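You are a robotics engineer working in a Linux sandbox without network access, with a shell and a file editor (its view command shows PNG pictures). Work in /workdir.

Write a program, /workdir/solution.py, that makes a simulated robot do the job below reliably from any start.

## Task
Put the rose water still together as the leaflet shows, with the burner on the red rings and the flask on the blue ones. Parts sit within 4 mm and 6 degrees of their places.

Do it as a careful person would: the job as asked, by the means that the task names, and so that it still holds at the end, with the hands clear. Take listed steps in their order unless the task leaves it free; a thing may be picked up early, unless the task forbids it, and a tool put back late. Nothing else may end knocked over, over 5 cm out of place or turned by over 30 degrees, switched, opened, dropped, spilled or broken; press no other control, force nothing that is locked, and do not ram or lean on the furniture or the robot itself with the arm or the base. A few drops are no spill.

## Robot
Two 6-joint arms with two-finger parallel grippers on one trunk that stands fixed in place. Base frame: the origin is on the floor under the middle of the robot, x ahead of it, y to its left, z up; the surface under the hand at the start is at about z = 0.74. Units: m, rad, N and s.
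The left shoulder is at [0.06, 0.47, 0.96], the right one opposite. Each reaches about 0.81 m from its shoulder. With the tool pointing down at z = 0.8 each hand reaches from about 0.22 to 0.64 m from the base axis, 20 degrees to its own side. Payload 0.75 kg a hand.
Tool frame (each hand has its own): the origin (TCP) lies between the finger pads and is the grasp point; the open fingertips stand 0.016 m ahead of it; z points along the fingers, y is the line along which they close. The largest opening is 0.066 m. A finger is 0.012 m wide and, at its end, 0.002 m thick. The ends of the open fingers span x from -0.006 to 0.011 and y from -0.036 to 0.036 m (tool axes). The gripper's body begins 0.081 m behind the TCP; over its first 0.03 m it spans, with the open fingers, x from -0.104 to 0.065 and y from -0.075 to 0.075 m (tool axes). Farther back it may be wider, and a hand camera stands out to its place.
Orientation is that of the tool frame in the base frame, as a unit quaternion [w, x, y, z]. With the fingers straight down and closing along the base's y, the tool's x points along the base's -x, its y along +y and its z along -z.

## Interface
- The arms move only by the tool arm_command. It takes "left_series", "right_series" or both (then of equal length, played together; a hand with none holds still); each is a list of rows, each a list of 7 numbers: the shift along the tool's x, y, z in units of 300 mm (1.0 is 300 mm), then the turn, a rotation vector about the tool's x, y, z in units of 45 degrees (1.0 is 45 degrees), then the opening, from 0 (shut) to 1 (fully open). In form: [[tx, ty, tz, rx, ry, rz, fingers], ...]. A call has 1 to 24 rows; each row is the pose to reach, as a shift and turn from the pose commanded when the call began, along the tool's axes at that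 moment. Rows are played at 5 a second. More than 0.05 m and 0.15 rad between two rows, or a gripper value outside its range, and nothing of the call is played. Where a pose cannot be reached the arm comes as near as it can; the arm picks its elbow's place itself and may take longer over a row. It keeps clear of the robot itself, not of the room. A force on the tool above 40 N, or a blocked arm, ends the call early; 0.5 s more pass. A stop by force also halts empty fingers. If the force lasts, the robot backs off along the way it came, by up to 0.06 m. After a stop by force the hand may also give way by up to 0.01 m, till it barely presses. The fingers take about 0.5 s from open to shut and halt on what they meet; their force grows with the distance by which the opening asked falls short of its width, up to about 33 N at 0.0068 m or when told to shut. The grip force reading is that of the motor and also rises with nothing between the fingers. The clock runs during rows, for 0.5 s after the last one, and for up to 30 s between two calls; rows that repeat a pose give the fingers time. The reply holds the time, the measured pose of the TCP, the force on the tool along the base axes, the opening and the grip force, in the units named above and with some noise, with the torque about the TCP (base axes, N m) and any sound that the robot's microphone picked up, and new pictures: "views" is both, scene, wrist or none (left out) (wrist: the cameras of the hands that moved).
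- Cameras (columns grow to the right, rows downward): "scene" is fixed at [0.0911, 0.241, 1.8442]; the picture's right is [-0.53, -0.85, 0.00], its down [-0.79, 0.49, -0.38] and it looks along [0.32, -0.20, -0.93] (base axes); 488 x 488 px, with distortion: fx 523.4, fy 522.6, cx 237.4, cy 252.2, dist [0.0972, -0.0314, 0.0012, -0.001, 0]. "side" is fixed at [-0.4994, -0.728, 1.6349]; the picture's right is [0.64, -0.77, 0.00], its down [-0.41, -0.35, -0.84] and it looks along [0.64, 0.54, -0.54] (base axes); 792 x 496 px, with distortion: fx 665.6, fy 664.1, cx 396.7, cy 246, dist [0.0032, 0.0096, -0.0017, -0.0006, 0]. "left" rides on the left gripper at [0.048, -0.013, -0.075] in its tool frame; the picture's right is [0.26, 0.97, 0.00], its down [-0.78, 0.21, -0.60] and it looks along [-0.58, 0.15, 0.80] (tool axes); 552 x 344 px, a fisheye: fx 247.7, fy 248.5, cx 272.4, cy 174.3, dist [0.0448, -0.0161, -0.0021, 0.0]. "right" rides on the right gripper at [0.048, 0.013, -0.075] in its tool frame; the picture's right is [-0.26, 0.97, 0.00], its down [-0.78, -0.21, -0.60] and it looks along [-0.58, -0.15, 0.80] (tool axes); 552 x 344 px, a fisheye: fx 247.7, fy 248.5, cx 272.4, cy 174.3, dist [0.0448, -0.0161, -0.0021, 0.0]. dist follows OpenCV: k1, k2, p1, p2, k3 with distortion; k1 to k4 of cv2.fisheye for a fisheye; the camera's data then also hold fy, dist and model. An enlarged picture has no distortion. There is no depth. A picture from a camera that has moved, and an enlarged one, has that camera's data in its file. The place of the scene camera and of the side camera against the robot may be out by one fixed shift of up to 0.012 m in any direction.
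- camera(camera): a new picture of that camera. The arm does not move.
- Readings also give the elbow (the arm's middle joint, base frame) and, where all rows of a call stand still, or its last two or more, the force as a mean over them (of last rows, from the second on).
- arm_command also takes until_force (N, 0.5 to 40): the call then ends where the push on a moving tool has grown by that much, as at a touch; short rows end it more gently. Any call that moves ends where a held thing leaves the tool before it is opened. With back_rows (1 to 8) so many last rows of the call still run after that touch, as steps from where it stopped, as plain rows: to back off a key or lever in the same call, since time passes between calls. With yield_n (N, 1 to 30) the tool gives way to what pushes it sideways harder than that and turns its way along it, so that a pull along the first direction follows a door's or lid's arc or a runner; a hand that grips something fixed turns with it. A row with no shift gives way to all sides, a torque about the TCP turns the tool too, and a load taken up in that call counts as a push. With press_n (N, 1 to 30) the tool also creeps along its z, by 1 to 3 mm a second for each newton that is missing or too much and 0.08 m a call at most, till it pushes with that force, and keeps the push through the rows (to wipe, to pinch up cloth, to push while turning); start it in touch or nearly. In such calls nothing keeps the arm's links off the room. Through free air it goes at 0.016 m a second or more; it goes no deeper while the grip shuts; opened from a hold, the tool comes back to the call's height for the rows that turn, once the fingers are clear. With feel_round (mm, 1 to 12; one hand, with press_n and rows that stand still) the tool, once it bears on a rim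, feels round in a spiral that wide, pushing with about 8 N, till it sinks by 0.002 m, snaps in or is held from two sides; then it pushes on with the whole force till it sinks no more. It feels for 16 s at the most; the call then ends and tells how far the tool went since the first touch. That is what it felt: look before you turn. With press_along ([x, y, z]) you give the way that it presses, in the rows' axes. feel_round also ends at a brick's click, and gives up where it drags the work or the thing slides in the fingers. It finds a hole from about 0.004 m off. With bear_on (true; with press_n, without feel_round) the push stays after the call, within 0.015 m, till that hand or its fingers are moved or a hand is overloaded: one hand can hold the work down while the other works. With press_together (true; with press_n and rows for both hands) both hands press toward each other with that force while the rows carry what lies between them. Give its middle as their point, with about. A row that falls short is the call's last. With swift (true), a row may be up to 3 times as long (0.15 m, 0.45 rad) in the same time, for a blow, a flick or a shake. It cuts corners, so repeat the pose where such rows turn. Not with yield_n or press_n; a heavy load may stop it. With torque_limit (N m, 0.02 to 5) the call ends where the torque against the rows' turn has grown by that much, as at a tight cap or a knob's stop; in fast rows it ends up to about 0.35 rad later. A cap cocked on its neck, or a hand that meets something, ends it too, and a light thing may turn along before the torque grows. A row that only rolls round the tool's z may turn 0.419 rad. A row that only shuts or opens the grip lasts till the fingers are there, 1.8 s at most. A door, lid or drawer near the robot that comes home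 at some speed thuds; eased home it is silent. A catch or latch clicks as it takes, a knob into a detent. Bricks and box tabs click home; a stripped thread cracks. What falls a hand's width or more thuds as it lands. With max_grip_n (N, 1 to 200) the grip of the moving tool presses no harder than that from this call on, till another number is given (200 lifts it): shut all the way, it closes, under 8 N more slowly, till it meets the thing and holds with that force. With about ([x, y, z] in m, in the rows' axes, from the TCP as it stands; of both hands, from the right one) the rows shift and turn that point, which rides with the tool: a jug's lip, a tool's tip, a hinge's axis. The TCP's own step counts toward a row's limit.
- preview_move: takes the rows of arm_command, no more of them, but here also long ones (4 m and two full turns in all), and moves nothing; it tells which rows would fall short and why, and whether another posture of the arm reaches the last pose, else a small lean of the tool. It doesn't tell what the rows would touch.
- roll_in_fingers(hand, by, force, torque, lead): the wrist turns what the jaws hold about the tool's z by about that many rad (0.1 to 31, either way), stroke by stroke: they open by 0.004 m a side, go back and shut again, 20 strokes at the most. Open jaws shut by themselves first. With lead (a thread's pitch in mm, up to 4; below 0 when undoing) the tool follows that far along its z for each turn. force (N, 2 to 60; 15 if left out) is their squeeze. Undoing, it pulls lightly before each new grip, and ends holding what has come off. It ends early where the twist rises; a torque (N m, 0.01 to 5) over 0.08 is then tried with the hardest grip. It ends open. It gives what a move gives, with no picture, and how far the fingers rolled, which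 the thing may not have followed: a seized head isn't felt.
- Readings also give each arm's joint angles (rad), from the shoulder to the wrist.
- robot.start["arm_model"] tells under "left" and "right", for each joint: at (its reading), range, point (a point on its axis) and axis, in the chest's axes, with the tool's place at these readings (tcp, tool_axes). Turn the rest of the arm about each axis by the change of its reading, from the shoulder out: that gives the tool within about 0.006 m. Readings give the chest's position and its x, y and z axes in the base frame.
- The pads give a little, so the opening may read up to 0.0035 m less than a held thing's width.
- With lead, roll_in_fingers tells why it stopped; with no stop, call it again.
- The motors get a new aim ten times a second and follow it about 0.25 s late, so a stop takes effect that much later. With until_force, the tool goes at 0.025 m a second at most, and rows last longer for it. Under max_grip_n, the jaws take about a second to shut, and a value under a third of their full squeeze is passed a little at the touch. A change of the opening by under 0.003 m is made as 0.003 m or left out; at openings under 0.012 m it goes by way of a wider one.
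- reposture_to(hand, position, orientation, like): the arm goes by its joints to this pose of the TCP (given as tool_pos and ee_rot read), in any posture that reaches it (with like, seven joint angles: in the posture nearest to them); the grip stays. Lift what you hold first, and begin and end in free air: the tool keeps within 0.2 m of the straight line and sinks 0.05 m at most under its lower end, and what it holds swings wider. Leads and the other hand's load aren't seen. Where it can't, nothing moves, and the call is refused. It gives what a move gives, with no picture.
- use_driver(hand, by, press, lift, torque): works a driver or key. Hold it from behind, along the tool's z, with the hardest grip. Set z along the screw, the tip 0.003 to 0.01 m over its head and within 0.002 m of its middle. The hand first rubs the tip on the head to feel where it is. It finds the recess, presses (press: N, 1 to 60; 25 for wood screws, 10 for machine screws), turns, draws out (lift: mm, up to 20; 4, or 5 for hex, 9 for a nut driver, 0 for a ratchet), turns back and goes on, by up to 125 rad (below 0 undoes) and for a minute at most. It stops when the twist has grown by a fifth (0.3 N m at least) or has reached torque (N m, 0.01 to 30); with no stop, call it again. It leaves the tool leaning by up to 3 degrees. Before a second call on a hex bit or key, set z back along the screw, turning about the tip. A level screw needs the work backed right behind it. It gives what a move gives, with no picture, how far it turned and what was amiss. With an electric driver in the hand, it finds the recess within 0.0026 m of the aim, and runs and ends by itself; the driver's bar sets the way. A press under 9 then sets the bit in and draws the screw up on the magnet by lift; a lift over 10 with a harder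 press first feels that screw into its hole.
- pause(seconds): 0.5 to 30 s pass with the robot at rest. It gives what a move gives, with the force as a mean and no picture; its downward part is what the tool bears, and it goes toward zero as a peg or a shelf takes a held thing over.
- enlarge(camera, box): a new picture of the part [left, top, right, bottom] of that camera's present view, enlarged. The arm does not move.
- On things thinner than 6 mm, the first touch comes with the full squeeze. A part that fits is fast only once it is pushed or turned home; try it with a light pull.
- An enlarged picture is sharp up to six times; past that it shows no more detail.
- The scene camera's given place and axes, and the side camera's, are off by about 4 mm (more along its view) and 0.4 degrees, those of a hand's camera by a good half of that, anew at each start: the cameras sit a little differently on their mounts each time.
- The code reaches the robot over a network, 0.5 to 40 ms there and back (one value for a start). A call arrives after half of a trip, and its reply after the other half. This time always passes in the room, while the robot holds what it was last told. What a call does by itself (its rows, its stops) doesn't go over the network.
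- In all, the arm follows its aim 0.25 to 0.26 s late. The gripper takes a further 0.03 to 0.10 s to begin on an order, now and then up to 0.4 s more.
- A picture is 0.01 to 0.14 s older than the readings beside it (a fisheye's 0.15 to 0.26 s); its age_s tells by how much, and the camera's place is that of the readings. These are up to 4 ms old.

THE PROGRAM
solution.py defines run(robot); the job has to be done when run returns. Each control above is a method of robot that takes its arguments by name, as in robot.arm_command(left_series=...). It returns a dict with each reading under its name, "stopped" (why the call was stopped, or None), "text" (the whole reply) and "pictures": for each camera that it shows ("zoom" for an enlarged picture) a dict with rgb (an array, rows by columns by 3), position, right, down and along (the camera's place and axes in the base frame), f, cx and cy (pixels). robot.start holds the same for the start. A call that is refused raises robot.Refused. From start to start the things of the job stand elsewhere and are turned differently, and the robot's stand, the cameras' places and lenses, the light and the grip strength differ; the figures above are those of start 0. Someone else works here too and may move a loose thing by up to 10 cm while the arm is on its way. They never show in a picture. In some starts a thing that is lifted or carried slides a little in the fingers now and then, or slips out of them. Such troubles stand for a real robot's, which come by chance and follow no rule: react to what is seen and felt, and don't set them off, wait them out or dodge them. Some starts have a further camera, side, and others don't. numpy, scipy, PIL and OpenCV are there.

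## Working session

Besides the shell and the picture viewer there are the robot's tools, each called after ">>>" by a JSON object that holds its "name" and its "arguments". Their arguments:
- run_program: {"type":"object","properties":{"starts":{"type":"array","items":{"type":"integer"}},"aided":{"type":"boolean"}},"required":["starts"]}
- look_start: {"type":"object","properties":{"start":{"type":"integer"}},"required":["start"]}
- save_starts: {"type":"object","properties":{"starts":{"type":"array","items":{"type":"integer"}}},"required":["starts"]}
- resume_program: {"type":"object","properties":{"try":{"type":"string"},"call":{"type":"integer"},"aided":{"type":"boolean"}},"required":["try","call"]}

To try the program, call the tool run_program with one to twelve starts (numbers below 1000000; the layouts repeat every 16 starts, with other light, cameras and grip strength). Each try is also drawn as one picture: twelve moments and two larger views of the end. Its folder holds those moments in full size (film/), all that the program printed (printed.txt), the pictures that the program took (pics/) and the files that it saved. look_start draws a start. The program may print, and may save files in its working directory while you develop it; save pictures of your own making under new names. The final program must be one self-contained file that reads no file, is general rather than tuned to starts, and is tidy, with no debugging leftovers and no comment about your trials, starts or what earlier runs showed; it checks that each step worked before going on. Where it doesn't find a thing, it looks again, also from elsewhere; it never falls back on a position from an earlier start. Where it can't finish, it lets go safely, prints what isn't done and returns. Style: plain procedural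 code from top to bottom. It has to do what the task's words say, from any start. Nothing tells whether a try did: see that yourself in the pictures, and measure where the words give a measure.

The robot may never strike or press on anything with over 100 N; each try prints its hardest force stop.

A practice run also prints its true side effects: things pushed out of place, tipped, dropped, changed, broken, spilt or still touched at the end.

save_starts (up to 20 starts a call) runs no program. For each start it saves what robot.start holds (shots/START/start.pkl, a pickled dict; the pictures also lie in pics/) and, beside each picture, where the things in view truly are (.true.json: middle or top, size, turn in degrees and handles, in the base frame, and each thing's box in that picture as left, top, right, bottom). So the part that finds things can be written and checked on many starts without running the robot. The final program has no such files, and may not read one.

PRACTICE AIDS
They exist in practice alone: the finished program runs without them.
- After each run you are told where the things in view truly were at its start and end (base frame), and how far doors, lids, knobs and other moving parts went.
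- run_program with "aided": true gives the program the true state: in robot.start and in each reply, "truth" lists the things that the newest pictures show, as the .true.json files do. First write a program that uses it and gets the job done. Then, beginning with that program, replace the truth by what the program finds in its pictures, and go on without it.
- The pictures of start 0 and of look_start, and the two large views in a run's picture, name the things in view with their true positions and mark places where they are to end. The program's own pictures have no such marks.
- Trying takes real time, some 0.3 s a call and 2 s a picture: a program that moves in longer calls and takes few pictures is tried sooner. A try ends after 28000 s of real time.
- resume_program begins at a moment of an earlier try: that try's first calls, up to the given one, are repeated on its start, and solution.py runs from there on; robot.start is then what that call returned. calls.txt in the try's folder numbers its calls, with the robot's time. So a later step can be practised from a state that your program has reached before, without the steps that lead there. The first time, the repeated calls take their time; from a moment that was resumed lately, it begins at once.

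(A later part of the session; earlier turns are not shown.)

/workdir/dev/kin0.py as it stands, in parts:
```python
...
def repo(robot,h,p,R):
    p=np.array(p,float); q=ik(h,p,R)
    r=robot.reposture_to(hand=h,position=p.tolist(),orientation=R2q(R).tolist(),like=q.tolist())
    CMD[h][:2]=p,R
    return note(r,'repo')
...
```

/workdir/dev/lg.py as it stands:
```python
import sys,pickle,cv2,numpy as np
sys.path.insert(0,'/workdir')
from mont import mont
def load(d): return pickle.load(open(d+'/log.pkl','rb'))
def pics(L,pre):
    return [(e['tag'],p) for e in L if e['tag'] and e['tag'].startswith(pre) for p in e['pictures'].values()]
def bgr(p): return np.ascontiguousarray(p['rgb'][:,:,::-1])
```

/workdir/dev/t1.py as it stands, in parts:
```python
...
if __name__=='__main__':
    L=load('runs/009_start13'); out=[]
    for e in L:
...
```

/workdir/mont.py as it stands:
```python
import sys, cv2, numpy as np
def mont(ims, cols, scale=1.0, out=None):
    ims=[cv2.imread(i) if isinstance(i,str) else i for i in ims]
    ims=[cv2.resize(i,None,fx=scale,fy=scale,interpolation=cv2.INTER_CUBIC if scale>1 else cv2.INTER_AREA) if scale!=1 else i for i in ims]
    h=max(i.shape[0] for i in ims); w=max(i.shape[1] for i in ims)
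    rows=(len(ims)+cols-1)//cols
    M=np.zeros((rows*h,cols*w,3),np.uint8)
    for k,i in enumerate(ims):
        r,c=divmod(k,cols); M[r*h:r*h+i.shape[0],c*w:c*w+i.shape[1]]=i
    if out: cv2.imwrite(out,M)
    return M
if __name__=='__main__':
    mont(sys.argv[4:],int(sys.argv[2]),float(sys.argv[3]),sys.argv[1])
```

>>> {"name": "run_program", "arguments": {"starts": [13], "aided": true}}

```text
start 13: the program ran to its end; ended at 64 s after 58 calls; force stops 0; side effects: none; picture: runs/010_start13/film.png
truly, at the start (base frame, m): still base middle [0.522, 0.039, 0.751], turned 74.0 degrees; spirit burner middle [0.382, 0.25, 0.765], turned -117.0 degrees; wick holder middle [0.66, 0.3, 0.765], turned 1.0 degrees; stove ring middle [0.38, 0.376, 0.781], turned -78.0 degrees; copper boiler middle [0.577, 0.439, 0.782], turned 78.0 degrees; brass column middle [0.513, 0.333, 0.776], turned -90.0 degrees; petal basket middle [0.472, 0.255, 0.777], turned 139.0 degrees; onion dome middle [0.6, 0.263, 0.779], turned 96.0 degrees; blue flask middle [0.39, -0.159, 0.775], turned -124.0 degrees; small funnel middle [0.4, -0.225, 0.767], turned -70.0 degrees; tripod middle [0.449, -0.4, 0.795], turned 123.0 degrees; cooling bucket middle [0.56, -0.189, 0.785], turned -25.0 degrees; cooling coil middle [0.572, -0.311, 0.801], turned -41.0 degrees; swan neck pipe middle [0.643, -0.238, 0.797], turned -92.0 degrees; thermometer middle [0.407, -0.301, 0.764], turned -109.0 degrees; boiler board middle [0.538, 0.338, 0.752], turned -90.0 degrees
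truly, at the end (base frame, m): still base middle [0.522, 0.039, 0.751], turned 74.0 degrees; spirit burner middle [0.382, 0.25, 0.765], turned -117.0 degrees; wick holder middle [0.66, 0.3, 0.765], turned 1.0 degrees; stove ring middle [0.38, 0.376, 0.781], turned -78.0 degrees; copper boiler middle [0.577, 0.439, 0.782], turned 78.0 degrees; brass column middle [0.513, 0.333, 0.776], turned -90.0 degrees; petal basket middle [0.472, 0.255, 0.777], turned 139.0 degrees; onion dome middle [0.6, 0.263, 0.779], turned 96.0 degrees; blue flask middle [0.39, -0.159, 0.775], turned -124.0 degrees; small funnel middle [0.4, -0.225, 0.767], turned -70.0 degrees; tripod middle [0.449, -0.4, 0.795], turned 123.0 degrees; cooling bucket middle [0.56, -0.189, 0.785], turned -25.0 degrees; cooling coil middle [0.572, -0.311, 0.801], turned -41.0 degrees; swan neck pipe middle [0.643, -0.238, 0.797], turned -92.0 degrees; thermometer middle [0.407, -0.301, 0.764], turned -109.0 degrees
```

```bash
cd /workdir; sed -i 's/009_start13/010_start13/' dev/t1.py; cat >> dev/t1.py <<'EOF'
    A=mont(out[:2],2,1)
    ims=[]
    for t in ('right:zoom1','right:zoom0.3'):
        c=pics(L,t)[0][1]; im=(255*(bgr(c)/255.)**.6).astype(np.uint8); ims.append(im); print(c['f'],c['cx'],c['cy'])
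    mont([A,mont(ims,2,1.25)],1,1,'v/a.png')
EOF
python3 dev/t1.py
```

```text
355.3 269.4 216.5
355.3 269.4 216.5
```

View /workdir/v/a.png

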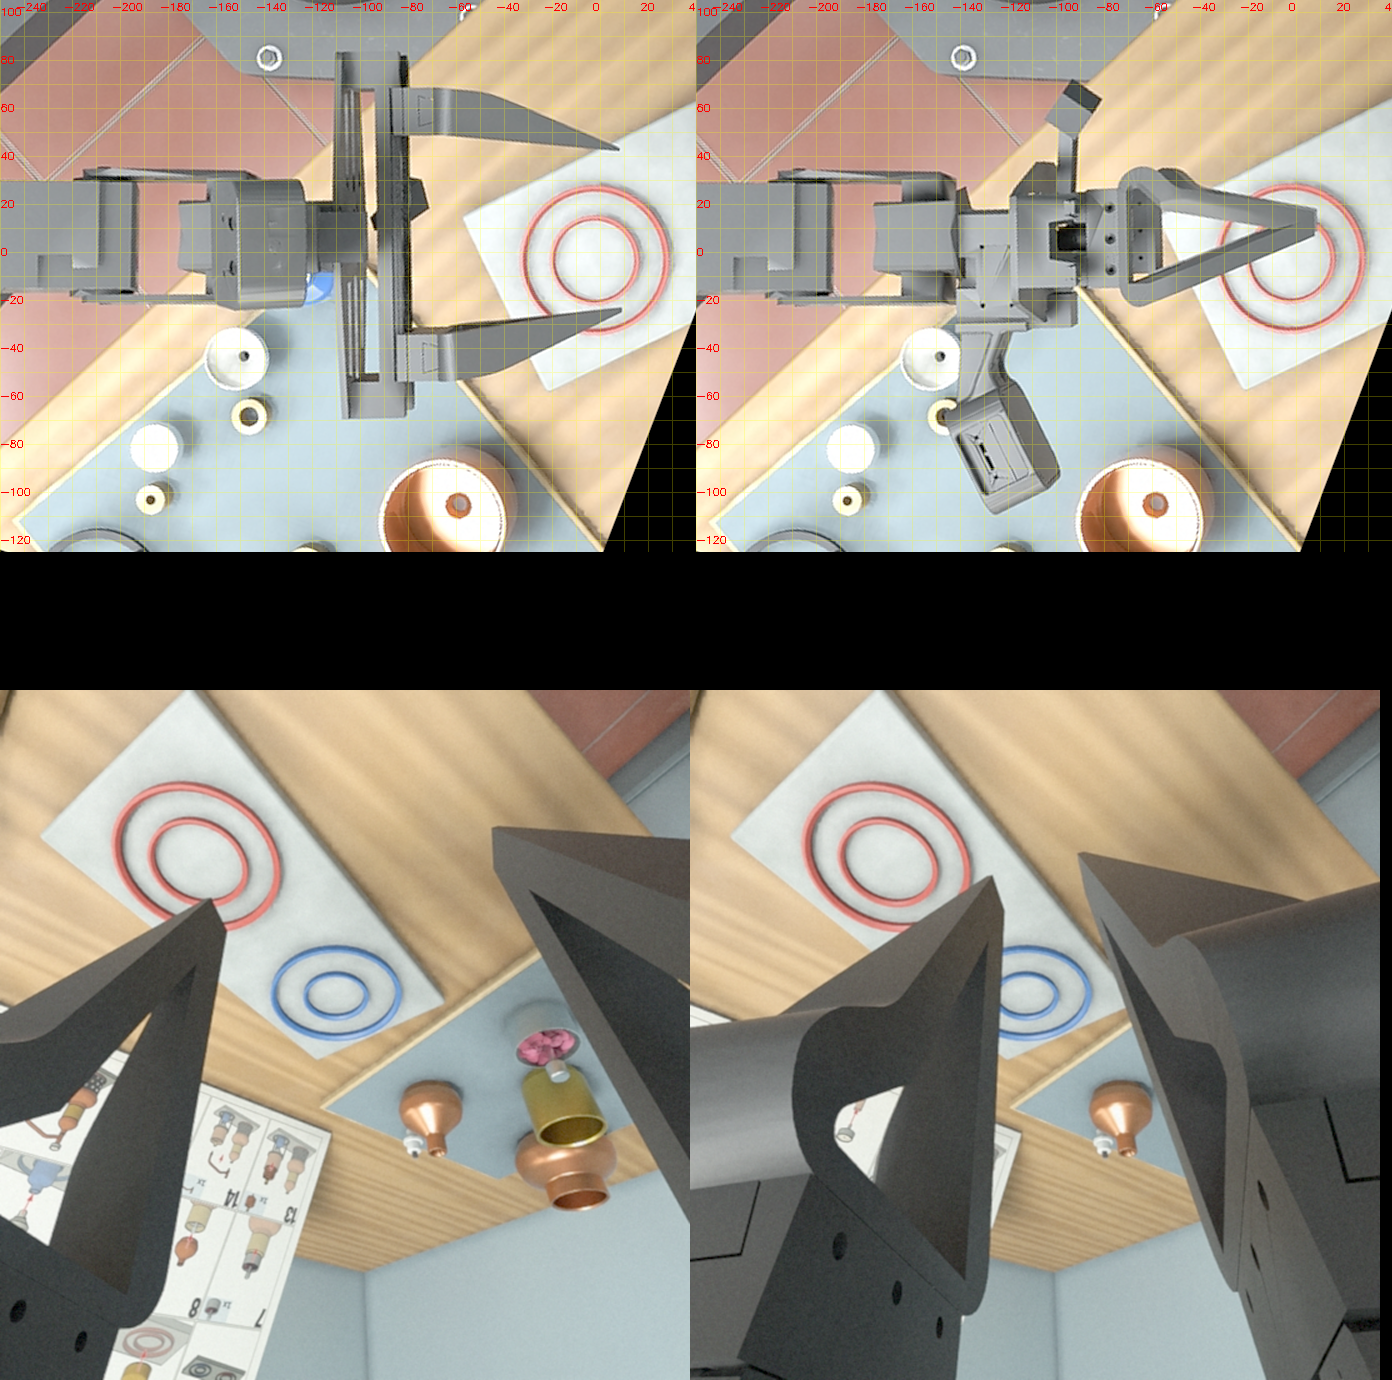

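```bash
cd /workdir; mkdir -p src
cat > src/00_head.py <<'EOF'
"""Puts the rose water still together in the order of its leaflet.

Every part has a shape model.  The models' edges are fitted to the pictures, and one Kalman
filter keeps the poses of the parts, the cameras and the hands.  Each part is then picked,
lined up over its seat by sight, set down and checked before the next one is begun.
Lengths are in metres, except in the shape tables, which are in millimetres.
"""
import cv2
import numpy as np
from scipy.spatial import ConvexHull
from scipy.spatial.transform import Rotation

MM = 0.001
DEG = np.pi / 180
UP = np.array([0.0, 0.0, 1.0])
TABLE = 0.74
HANDS = ("left", "right")


# ---------------------------------------------------------------- poses (4 x 4 matrices)

def norm(v):
    return np.sqrt(np.sum(np.square(v), axis=-1))


def unit(v):
    return v / np.maximum(norm(v), 1e-12)[..., None]


def turn(vector):
    return cv2.Rodrigues(np.asarray(vector, float))[0]


def turn_vector(rotation):
    return Rotation.from_matrix(rotation).as_rotvec()


def about(axis, angle):
    """Rotation matrices about the x (0), y (1) or z (2) axis, for one angle or many."""
    i, j = (axis + 1) % 3, (axis + 2) % 3
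    out = np.zeros(np.shape(angle) + (3, 3))
    out[..., axis, axis] = 1
    out[..., i, i] = out[..., j, j] = np.cos(angle)
    out[..., j, i] = np.sin(angle)
    out[..., i, j] = -out[..., j, i]
    return out


def angle_between(a, b):
    return np.arccos(np.clip(np.sum(a * b, axis=-1), -1, 1))


def swing(a, b):
    """The shortest rotation that takes the direction a to the direction b."""
    return turn(unit(np.cross(a, b) + [1e-10, 0, 0]) * angle_between(a, b))


def wrap(angle):
    return (angle + np.pi) % (2 * np.pi) - np.pi


def pose(position=(0, 0, 0), rotation=np.eye(3)):
    many = np.broadcast_shapes(np.shape(position)[:-1], np.shape(rotation)[:-2])
    out = np.zeros(many + (4, 4))
    out[..., :3, :3], out[..., :3, 3], out[..., 3, 3] = rotation, position, 1
    return out


def inverse(t):
    back = np.swapaxes(t[..., :3, :3], -1, -2)
    return pose(-(back @ t[..., :3, 3:])[..., 0], back)


def apply(t, points):
    moved = points @ np.swapaxes(t[..., :3, :3], -1, -2)
    return moved + (t[..., None, :3, 3] if np.ndim(points) > 1 else t[..., :3, 3])


def shifted(t, shift):
    return pose(t[..., :3, 3] + shift, t[..., :3, :3])


def nudged(t, step):
    return pose(t[:3, 3] + step[:3], turn(step[3:]) @ t[:3, :3])


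def difference(a, b):
    """The step for which nudged(b, step) is a."""
    return np.r_[a[:3, 3] - b[:3, 3], turn_vector(a[:3, :3] @ b[:3, :3].T)]


def heading(v):
    return np.arctan2(v[..., 1], v[..., 0])


EOF
cat > src/10_solid.py <<'EOF'
# ---------------------------------------------------------------- solids and their edges
# A cone row is: foot (3), axis (3), length, foot radius, head radius, faces outward.
# A crease row is: point (3), tangent (3), the normals of its two faces (6), length, convex.

def lathe(profile, at=(0, 0, 0)):
    """A solid of revolution; the profile (radius, height) runs out, up, in and down."""
    points, at = np.array(profile, float) * MM, np.array(at) * MM
    steps = np.roll(points, -1, axis=0) - points
    normals = unit(np.c_[steps[:, 1], -steps[:, 0]])
    cones, creases = [], []
    for i, ((r, z), (dr, dz)) in enumerate(zip(points, steps)):
        if r > 0 or dr > 0:
            axis = UP if dz >= 0 else -UP
            cones.append([*(at + z * UP), *axis, max(abs(dz), 1e-5), r, r + dr, dz > 1e-4])
        if r > 0:
            count = int(16 + 1700 * r)
            angles = (np.arange(count) + 0.37 * i) * 2 * np.pi / count
            out = np.c_[np.cos(angles), np.sin(angles), np.zeros(count)]
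            faces = [out * n[0] + UP * n[1] for n in (normals[i - 1], normals[i])]
            facts = [2 * np.pi * r / count, normals[i - 1] @ steps[i] < 0]
            creases.append(np.hstack([at + r * out + z * UP, np.cross(UP, out), *faces,
                                      np.tile(facts, (count, 1))]))
    return {"cones": cones, "creases": creases, "lathes": [(at, points)]}


def tube(path, radius):
    path, r = np.array(path, float) * MM, radius * MM
    cones = [[*a, *unit(b - a), norm(b - a), r, r, 1] for a, b in zip(path, path[1:])]
    return {"cones": cones, "rods": cones}


def block(corners, spacing=8):
    """The convex hull of some corners."""
    hull = ConvexHull(np.array(corners, float) * MM)
    creases = []
    for i, neighbours in enumerate(hull.neighbors):
        for k, j in enumerate(neighbours):
            first, second = hull.equations[[i, j], :3]
            if j > i and first @ second < 0.999:
                a, b = hull.points[np.delete(hull.simplices[i], k)]
                count = int(norm(b - a) / (spacing * MM)) + 1
                along = (np.arange(count)[:, None] + 0.5) / count
                facts = np.r_[unit(b - a), first, second, norm(b - a) / count, 1]
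                creases.append(np.hstack([a + along * (b - a), np.tile(facts, (count, 1))]))
    return {"creases": creases, "blocks": [np.unique(hull.equations.round(7), axis=0)]}


def box(xs, ys, zs):
    return block([(x, y, z) for x in xs for y in ys for z in zs])


def solid(*pieces):
    out = {key: [item for piece in pieces for item in piece.get(key, [])]
           for key in ("cones", "rods", "creases", "lathes", "blocks")}
    out["cones"], out["rods"] = (np.reshape(out[key], (-1, 10)) for key in ("cones", "rods"))
    out["creases"] = np.vstack(out["creases"] + [np.zeros((0, 14))])
    rods = out["rods"]
    out["balls"] = np.vstack([np.c_[out["creases"][:, :3], np.zeros(len(out["creases"]))]]
                             + [np.c_[rods[:, :3] + part * rods[:, 3:6] * rods[:, 6:7], rods[:, 7]]
                                for part in (0, 0.33, 0.67, 1)])
    points, radii = out["balls"][:, :3], out["balls"][:, 3]
    out["middle"] = (points.min(axis=0) + points.max(axis=0)) / 2
    out["radius"] = np.max(norm(points - out["middle"]) + radii)
    return out


def hides(shape, points, eye):
    """Which of the points the solid hides from the eye (all in the solid's frame)."""
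    hidden = np.zeros(len(points), bool)
    rays = eye - points
    along = np.clip(np.sum((shape["middle"] - points) * rays, axis=1) / norm(rays) ** 2, 0, 1)
    near = np.flatnonzero(norm(points + along[:, None] * rays - shape["middle"]) < shape["radius"])
    if not len(near):
        return hidden
    points, rays, cones = points[near], rays[near], shape["cones"]
    if len(cones):
        foot, axis, length = cones[:, :3], cones[:, 3:6], cones[:, 6]
        slope = (cones[:, 8] - cones[:, 7]) / length
        z, dz = points @ axis.T - np.sum(foot * axis, axis=1), rays @ axis.T
        r, dr = cones[:, 7] + slope * z, slope * dz
        a = np.sum(rays * rays, axis=1)[:, None] - dz * dz - dr * dr + 1e-18
        b = np.sum(points * rays, axis=1)[:, None] - rays @ foot.T - z * dz - r * dr
        c = (np.sum(points * points, axis=1)[:, None] - 2 * points @ foot.T
             + np.sum(foot * foot, axis=1) - z * z - r * r)
        i, j = np.nonzero(b * b > a * c)
        a, b, c, z, dz = (m[i, j] for m in (a, b, c, z, dz))
        for sign in (-1, 1):
            t = (sign * np.sqrt(b * b - a * c) - b) / a
            height = z + t * dz
            hidden[near[i[(t > 0) & (t < 1) & (height >= 0) & (height <= length[j])]]] = True
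    for planes in shape["blocks"]:
        rate = rays @ planes[:, :3].T + 1e-15
        t = -(points @ planes[:, :3].T + planes[:, 3]) / rate
        enters = np.where(rate < 0, t, 0).max(axis=1, initial=0)
        hidden[near] |= enters < np.where(rate > 0, t, 1).min(axis=1, initial=1)
    return hidden


def edges(shape, eye):
    """Points, tangents and weights of the solid's edges that an eye in its frame can see."""
    rows = shape["creases"]
    first, second = rows[:, 6:9], rows[:, 9:12]
    front = [np.sum(n * (eye - rows[:, :3]), axis=1) > 0 for n in (first, second)]
    sharpness = np.clip(1.6 * (0.85 - np.sum(first * second, axis=1)), 0, 0.6)
    weight = np.where(front[0] & front[1], sharpness, (front[0] != front[1]) * rows[:, 13])
    keep = weight > 0.1
    found = [(rows[keep, :3], rows[keep, 3:6], unit(first[keep] + second[keep]),
              weight[keep] * np.minimum(rows[keep, 12], 3 * MM))]

    cones = shape["cones"][shape["cones"][:, 9] > 0]
    foot, axis, length, radius = cones[:, :3], cones[:, 3:6], cones[:, 6:7], cones[:, 7:8]
    flare = cones[:, 8:9] - radius
    height = np.sum((eye - foot) * axis, axis=1, keepdims=True)
    toward = eye - foot - height * axis
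    cosine = (radius + height * flare / length) / np.maximum(norm(toward), 1e-9)[:, None]
    slant = np.hypot(length, flare)[:, 0]
    counts = np.ceil(slant / (2.5 * MM)).astype(int) * (np.abs(cosine[:, 0]) < 1)
    i = np.repeat(np.arange(len(cones)), counts)
    part = ((np.arange(len(i)) - (np.cumsum(counts) - counts)[i] + 0.5) / counts[i])[:, None]
    toward = unit(toward[i])
    across = np.cross(axis[i], toward) * np.sqrt(1 - cosine[i] ** 2)
    for out in (toward * cosine[i] + across, toward * cosine[i] - across):
        line = axis[i] * length[i] + out * flare[i]
        found.append((foot[i] + out * radius[i] + part * line, unit(line),
                      unit(out * length[i] - axis[i] * flare[i]), slant[i] / counts[i]))

    points, tangents, normals, weights = (np.concatenate(column) for column in zip(*found))
    seen = ~hides(shape, points + 0.12 * MM * normals, eye)
    return points[seen], tangents[seen], weights[seen] / (2.5 * MM)


EOF
cat > src/20_shapes.py <<'EOF'
# ---------------------------------------------------------------- shapes (millimetres)

PROFILES = {
    "burner": [(0, 0), (23, 0), (24, 1), (24, 19), (22, 22), (9.5, 27), (9.5, 34), (7.5, 34), (6, 32), (6, 20), (0, 20)],
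    "wick": [(0, 0), (5, 0), (5, 10), (10, 10), (10, 13), (6.5, 13), (6.5, 23), (3.5, 23), (3.5, 31), (0, 31)],
    "stove": [(38, 0), (41, 0), (41, 66), (38, 66)],
    "boiler": [(0, 0), (36, 0), (36, 6), (42, 6), (47, 14), (49, 23), (47, 32), (38, 43), (26, 50), (26, 64), (24.5, 64), (23.5, 62), (23.5, 50), (45, 25), (34, 4), (0, 4)],
    "column": [(20, 0), (22.5, 0), (22.5, 8), (27.5, 8), (27.5, 53), (25.5, 53), (25.5, 11), (20, 11)],
    "basket": [(0, 0), (24.5, 0), (24.5, 26), (23, 26), (23, 18), (3, 18), (3, 43), (6, 43), (6, 54), (0, 54)],
    "dome": [(0, 0), (24.5, 0), (24.5, 8), (27, 8), (29, 16), (28, 24), (21, 33), (8, 45), (8, 58), (6, 58), (5, 56), (5, 45), (0, 45)],
    "flask": [(0, 0), (20, 0), (20, 32), (9, 41), (9, 50), (6.5, 50), (6.5, 30), (0, 30)],
    "funnel": [(3, 0), (5, 0), (5, 10), (9, 10), (9, 14), (18.5, 27), (18.5, 34), (17, 34), (17, 27), (3, 13)],
    "tripod foot": [(36, 0), (42, 0), (42, 4), (36, 4)],
    "tripod": [(31, 84), (42, 84), (42, 90), (31, 90)],
    "bucket": [(4, 0), (30, 0), (30, 6), (35.5, 6), (35.5, 67), (36.5, 67.5), (36.5, 70), (33.5, 70), (33.5, 8), (7, 8), (4, 5)],
    "coil foot": [(0, 0), (3, 0), (3, 14), (12, 14), (12, 18), (0, 18)],
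    "coil": [(0, 86), (8, 86), (8, 102), (6, 102), (5, 100), (5, 90), (0, 90)],
    "thermometer": [(0, 0), (2.5, 0), (2.5, 18), (15, 18), (15, 28), (0, 28)],
}


def ring(inner, outer, x):
    return lathe([(inner, 16), (outer, 16), (outer, 22), (inner, 22)], (x, 0, 0))


SHAPES = {name: solid(lathe(profile)) for name, profile in PROFILES.items()}
SHAPES["tripod"] = solid(lathe(PROFILES["tripod"]), lathe(PROFILES["tripod foot"]))
SHAPES["coil"] = solid(lathe(PROFILES["coil"]), lathe(PROFILES["coil foot"]))
SHAPES["base"] = solid(box((-128, 128), (-62, 62), (0, 16)), ring(25, 28, -67), ring(42, 45, -67), ring(21, 24, 67), ring(44, 47, 67))


EOF
cat > src/30_vision.py <<'EOF'
# ---------------------------------------------------------------- what is known of the room
# world["pose"][name] is a frame's pose in world["parent"][name] (None: the robot's base).
# world["cov"] is the joint covariance of all frames, six numbers (shift, turn) for each.

def set_frame(world, name, t, spread, parent=None):
    """Enters a frame anew; spread is (shift, turn), or six standard deviations."""
    if name not in world["slot"]:
        world["slot"][name] = len(world["cov"]) + np.arange(6)
        world["cov"] = np.pad(world["cov"], (0, 6))
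    slot = world["slot"][name]
    world["pose"][name], world["parent"][name] = t, parent
    world["cov"][slot, :] = world["cov"][:, slot] = 0
    loosen(world, name, spread)


def loosen(world, name, spread):
    slot = world["slot"][name]
    world["cov"][slot, slot] += np.repeat(spread, 6 // len(spread)) ** 2


def lineage(world, name):
    return [name] + lineage(world, world["parent"][name]) if name else []


def where(world, name):
    return where(world, world["parent"][name]) @ world["pose"][name] if name else np.eye(4)


def middle(world, name):
    return apply(where(world, name), SHAPES[name]["middle"])


def snapshot(world):
    return {key: world[key].copy() for key in ("pose", "parent", "slot", "cov")}


# ---------------------------------------------------------------- pictures

def project(lens, points):
    """Pixel coordinates of points given in the camera's frame."""
    xy, depth = points[..., :2], points[..., 2:]
    if lens.get("model") == "fisheye":
        angle = np.arctan2(norm(xy)[..., None], depth)
        xy = unit(xy) * angle * np.polyval([*lens["dist"][::-1], 1], np.minimum(angle, 1.5) ** 2)
    else:
        xy = xy / np.maximum(depth, 1e-3)
        if lens.get("model"):
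            k1, k2, p1, p2, k3 = lens["dist"]
            r2 = np.minimum(norm(xy)[..., None] ** 2, 1.0)
            xy = (xy * (np.polyval([k3, k2, k1, 1], r2) + 2 * (xy @ [p2, p1])[..., None])
                  + r2 * [p2, p1])
    return xy * [lens["f"], lens.get("fy", lens["f"])] + [lens["cx"] - 0.5, lens["cy"] - 0.5]


def camera_pose(picture):
    return pose(picture["position"], Rotation.from_matrix(
        np.column_stack([picture[key] for key in ("right", "down", "along")])).as_matrix())


def view_of(picture, camera):
    """A picture made ready for fitting; dark tones are stretched so that their edges count."""
    tone = cv2.GaussianBlur(np.sqrt(np.float32(picture["rgb"]) + 12), (0, 0), 0.7)
    grain = np.median(norm(tone[::4, 2::4] - tone[::4, :-2:4])) / 2
    return {**picture, "eye": camera + " eye", "tone": tone, "faint": max(0.1, 3 * float(grain))}


def edge_maps(view, level):
    """How clearly an edge runs at each of eight slopes, in a picture halved level times."""
    maps = view.setdefault("maps", [])
    if not maps:
        gx, gy = (cv2.Sobel(view["tone"], -1, dx, 1 - dx, scale=1 / 8) for dx in (1, 0))
        xx, xy, yy = (cv2.GaussianBlur(cv2.transform(m, np.ones((1, 3))), (0, 0), 0.7)
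                      for m in (gx * gx, gx * gy, yy * gy))
        size = np.hypot(xx - yy, 2 * xy) + 1e-9
        clear = size / (xx + yy + (2 * view["faint"]) ** 2)
        angles = np.arange(8) * np.pi / 4
        agree = cv2.transform(cv2.merge([(xx - yy) / size, 2 * xy / size]),
                              np.c_[np.cos(angles), np.sin(angles)])
        maps.append(clear[..., None] * (np.square(np.square(np.maximum(agree, 0))) - 3 / 16))
    while len(maps) <= level:
        maps.append(cv2.pyrDown(cv2.dilate(maps[-1], np.ones((3, 3)))))
    return maps[level]


def outline(world, view, name, margin=-3):
    """The edges of a thing in a view: room points, pixels, normals, weights and pixel rates."""
    eye, t = where(world, view["eye"]), where(world, name)
    points, tangents, weights = edges(SHAPES[name], apply(inverse(t), eye[:3, 3]))
    points, tangents = apply(t, points), tangents @ t[:3, :3].T
    local = apply(inverse(eye), points)
    pixels = project(view, local)
    size = np.array(view["rgb"].shape[1::-1])
    keep = np.all((pixels > -margin) & (pixels < size - 1 + margin), axis=1)
    keep &= (local[:, 2] > 0.5 * norm(local)) & (local[:, 2] > 0.02)
    lifted = points + unit(eye[:3, 3] - points) * 1.5 * MM
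    for other in world["pose"]:
        if other in SHAPES and other != name and keep.any():
            back = inverse(where(world, other))
            keep[keep] = ~hides(SHAPES[other], apply(back, lifted[keep]), apply(back, eye[:3, 3]))
    points, tangents, local, pixels = points[keep], tangents[keep], local[keep], pixels[keep]
    rates = np.stack([project(view, local + 1e-6 * row) - pixels for row in eye[:3, :3]], 2) / 1e-6
    along = (rates @ tangents[..., None])[..., 0]
    shown = np.minimum(1, norm(along) * norm(local) / view["f"])
    return {"view": view, "name": name, "points": points, "pixels": pixels, "rates": rates,
            "normals": unit(along)[:, ::-1] * [1, -1], "weights": weights[keep] * shown}


def pixel_rates(world, line):
    """How the pixels of an outline move with each of the filter's numbers."""
    out = np.zeros((len(line["points"]), 2, len(world["cov"])))
    for sign, start in ((1, line["name"]), (-1, line["view"]["eye"])):
        for name in lineage(world, start):
            axes = where(world, world["parent"][name])[:3, :3]
            lever = line["points"] - where(world, name)[:3, 3]
            both = [line["rates"] @ axes, np.cross(lever[:, None], line["rates"]) @ axes]
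            out[:, :, world["slot"][name]] += sign * np.concatenate(both, axis=2)
    return out


def crossings(line, reach):
    """The picture's edges along each normal of an outline: their offsets and strengths."""
    steps = np.arange(-reach - 2, reach + 3)
    normals = line["normals"][:, None]
    colours = 0
    for aside in (-2, -1, 0, 1, 2):
        at = line["pixels"][:, None] + steps[:, None] * normals + aside * normals[..., ::-1] * [1, -1]
        colours += cv2.remap(line["view"]["tone"], np.float32(at), None, cv2.INTER_LINEAR,
                             borderMode=cv2.BORDER_REPLICATE) / 5
    slope = norm(colours[:, 2:] - colours[:, :-2]) / 2 + 1e-6
    before, here, after = slope[:, :-2], slope[:, 1:-1], slope[:, 2:]
    peak = (here > before) & (here >= after)
    offsets = steps[2:-2] + peak * (after - before) / np.maximum(4 * here - 2 * (before + after), 1e-6)
    strength = here ** 2 / (here ** 2 + line["view"]["faint"] ** 2)
    return offsets, peak * strength * np.sqrt(here / cv2.dilate(here, np.ones((1, 7))))


def agreement(line):
    """For each point of an outline, how well an edge of the picture lies on it (0 to 1)."""
    if not len(line["points"]):
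        return np.zeros(0)
    offsets, strength = crossings(line, 3)
    return np.max(strength * np.exp(-0.5 * offsets ** 2), axis=1)


def covariance_root(world):
    values, vectors = np.linalg.eigh(world["cov"])
    keep = values > 1e-13
    return vectors[:, keep] * np.sqrt(values[keep])


def correct(world, before, step):
    for name, t in before.items():
        world["pose"][name] = nudged(t, step[world["slot"][name]])


def outlines(world, views, names, margin=-3):
    lines = [outline(world, view, name, margin) for view in views for name in names]
    return [line for line in lines if line["weights"].sum() > 3]


def search(world, views, names, root):
    """Tries many corrections that the covariance allows, coarse to fine; gives the best."""
    lines = outlines(world, views, names)
    if not lines:
        return np.zeros(root.shape[1])
    chance = np.random.default_rng(0)
    shares = np.array([np.sqrt(line["weights"].sum()) for line in lines])
    probes = []
    for line, share in zip(lines, shares / shares.sum()):
        marks = (np.arange(int(300 * share) + 1) + 0.5) / (int(300 * share) + 1)
        i = np.searchsorted(np.cumsum(line["weights"]), marks * line["weights"].sum())
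        slopes = np.round(heading(line["normals"][i]) * 8 / np.pi).astype(int) % 8
        probes.append((line["view"], line["pixels"][i], slopes, pixel_rates(world, line)[i] @ root))
    rates = np.concatenate([probe[3] for probe in probes])
    gains, ways = np.linalg.eigh(np.tensordot(rates, rates, ((0, 1), (0, 1))) / len(rates))
    ways, gains = ways[:, gains > 0.1], np.sqrt(gains[gains > 0.1])
    best = np.zeros((1, len(gains)))
    if not len(gains) or gains.max() < 1.2:
        return ways @ best[0]
    top = int(np.clip(np.log2(gains.max() / 3), 0, 4))
    for stage, level in enumerate([top, top] + list(np.repeat(np.arange(top, -1, -1), 2))):
        spread = 1 / np.hypot(1.5, gains / (0.8 * 2 ** level)) if stage else 1.2
        tries = np.repeat(best, (1200 if stage else 5000) // len(best), axis=0)
        tries = np.vstack([best, tries + spread * chance.standard_normal(tries.shape)])
        score = -0.003 * np.sum(tries ** 2, axis=1)
        for view, pixels, slopes, rate in probes:
            maps = edge_maps(view, level)
            at = (np.float32(rate @ ways) @ np.float32(tries.T) + np.float32(pixels[..., None]))
            at = (at / 2 ** int(level) + 0.5).astype(np.int32)
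            rows, columns = at[:, 1].clip(0, maps.shape[0] - 1), at[:, 0].clip(0, maps.shape[1] - 1)
            score += maps[rows, columns, slopes[:, None]].sum(axis=0) / len(rates)
        order = np.argsort(-score)[:300]
        spots = tries[order] * gains / 2 ** level
        crowded = np.tril(norm(spots[:, None] - spots) < 1.5, -1).any(axis=1)
        best = tries[order[~crowded][:16]]
    return ways @ best[0]


def fit(world, views, names, wide=True):
    """Moves the filter's frames until the named things lie on their edges in the views."""
    before, root = dict(world["pose"]), covariance_root(world)
    state = search(world, views, names, root) if wide else np.zeros(root.shape[1])
    information = np.eye(len(state))
    for widths in ((2.5, 2.5, 2, 1.5), (1.5, 1.2, 1, 1), (0.8, 0.8, 0.8)):
        correct(world, before, root @ state)
        lines = outlines(world, views, names)
        if not lines:
            break
        rates = np.vstack([np.sum(pixel_rates(world, line) * line["normals"][..., None], axis=1)
                           for line in lines]) @ root
        offsets, strength = (np.vstack(m) for m in zip(*[crossings(line, 6) for line in lines]))
        offsets = offsets + (rates @ state)[:, None]
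        trust = np.concatenate([line["weights"] * min(0.5, 40 / line["weights"].sum())
                                / (0.4 ** 2 + (0.12 * MM * norm(line["rates"][:, 0])) ** 2)
                                for line in lines])
        for width in widths:
            match = strength * np.exp(-0.5 * ((offsets - (rates @ state)[:, None]) / width) ** 2)
            total = match.sum(axis=1) + 1e-12
            weighted = rates.T * (trust * total / (total + 0.15))
            information = np.eye(len(state)) + weighted @ rates
            state = np.linalg.solve(information, weighted @ (np.sum(match * offsets, axis=1) / total))
    correct(world, before, root @ state)
    world["cov"] = root @ np.linalg.solve(information, root.T)


def match_of(world, views, names):
    """The share of the things' edges that the views confirm, and how much edge is in sight."""
    lines = outlines(world, views, names)
    amount = sum(line["weights"].sum() for line in lines)
    return sum(agreement(line) @ line["weights"] for line in lines) / max(amount, 1), amount


EOF
cat > dev/vz.py <<'EOF'
import sys,glob,pickle,time,os
os.environ.setdefault('OPENBLAS_NUM_THREADS','1')
sys.path.insert(0,'/workdir'); sys.path.insert(0,'/workdir/dev')
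from lg import *
for f in sorted(glob.glob('/workdir/src/*.py')): exec(compile(open(f).read(),f,'exec'))
np.set_printoptions(precision=2,suppress=True,linewidth=200)
NM={'still base':'base','spirit burner':'burner','wick holder':'wick','stove ring':'stove','copper boiler':'boiler','brass column':'column','petal basket':'basket','onion dome':'dome','blue flask':'flask','small funnel':'funnel','tripod':'tripod','cooling bucket':'bucket','cooling coil':'coil','swan neck pipe':'pipe','thermometer':'thermometer','cooler board':'cooler board','boiler board':'boiler board'}
def W0(): return {'pose':{},'parent':{},'slot':{},'cov':np.zeros((0,0))}
def draw(world,view,names,scale=2,crop=True,pad=15,size=None,gamma=.75):
    im=(255*(bgr(view)/255.)**gamma).astype(np.uint8)
    lines=outlines(world,[view],names)
    x0=y0=0
    if crop and lines:
        px=np.vstack([l['pixels'] for l in lines]); x0,y0=np.maximum(px.min(0)-pad,0).astype(int); x1,y1=(px.max(0)+pad).astype(int)
        im=im[y0:y1,x0:x1]
    if size: scale=size/max(im.shape[:2])
    im=cv2.resize(im,None,fx=scale,fy=scale,interpolation=cv2.INTER_CUBIC)
    for l in lines:
        for p,a in zip(l['pixels'],agreement(l)):
            q=((p-[x0,y0]+.5)*scale-.5)
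            cv2.circle(im,tuple((q*16).round().astype(int)),14,(0,255,0) if a>.4 else (255,0,255),-1,cv2.LINE_AA,4)
    return im
EOF
cat > dev/t2.py <<'EOF'
from vz import *
L=load('runs/006_start11'); T={t['name']:t for t in L[0]['truth']}
out=[]
for n,t in T.items():
    k=NM[n]
    if k not in SHAPES: continue
    w=W0(); vs=[]
    for cam in ('scene','side'):
        c=pics(L,cam+':'+n)[0][1]; set_frame(w,cam+' eye',camera_pose(c),(.008,.004)); vs.append(view_of(c,cam))
    R=about(2,t['yaw']*DEG); set_frame(w,k,pose(t['centre']-R@SHAPES[k]['middle'],R),(.0005,.005+t['tilt']*DEG))
    t0=time.time()
    for v in vs: fit(w,[v],[k])
    print(k,[np.round(match_of(w,[v],[k]),2) for v in vs],round(time.time()-t0,2))
    out+=[draw(w,vs[1],[k],size=380)]
mont(out,5,1,'v/a.png')
EOF
python3 dev/t2.py
```

```text
Traceback (most recent call last):
  File "/workdir/dev/t2.py", line 12, in <module>
    for v in vs: fit(w,[v],[k])
                 ~~~^^^^^^^^^^^
  File "/workdir/src/30_vision.py", line 202, in fit
    state = search(world, views, names, root) if wide else np.zeros(root.shape[1])
            ~~~~~~^^^^^^^^^^^^^^^^^^^^^^^^^^^
  File "/workdir/src/30_vision.py", line 187, in search
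    maps = edge_maps(view, level)
  File "/workdir/src/30_vision.py", line 73, in edge_maps
    for m in (gx * gx, gx * gy, yy * gy))
                                ^^
UnboundLocalError: cannot access local variable 'yy' where it is not associated with a value
```

```bash
cd /workdir; sed -i 's/gx \* gy, yy \* gy/gx * gy, gy * gy/' src/30_vision.py; python3 dev/t2.py
```

```text
base [array([  0.58, 692.83]), array([  0.55, 605.63])] 0.26
burner [array([  0.75, 110.14]), array([ 0.75, 95.34])] 0.17
wick [array([ 0.69, 65.34]), array([ 0.36, 63.06])] 0.17
stove [array([  0.82, 265.19]), array([  0.7 , 214.17])] 0.18
boiler [array([  0.55, 306.74]), array([  0.54, 219.37])] 0.18
column [array([  0.61, 206.14]), array([  0.64, 164.73])] 0.18
basket [array([  0.54, 174.76]), array([  0.52, 162.65])] 0.17
dome [array([  0.7 , 112.24]), array([  0.64, 120.39])] 0.17
flask [array([  0.74, 105.82]), array([ 0.66, 98.84])] 0.18
funnel [array([  0.83, 107.38]), array([  0.79, 103.64])] 0.16
tripod [array([  0.56, 454.56]), array([  0.53, 451.73])] 0.21
bucket [array([  0.7 , 264.54]), array([  0.57, 244.62])] 0.2
coil [array([ 0.67, 85.83]), array([ 0.49, 87.43])] 0.18
thermometer [array([ 0.71, 51.74]), array([ 0.64, 54.71])] 0.18
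```

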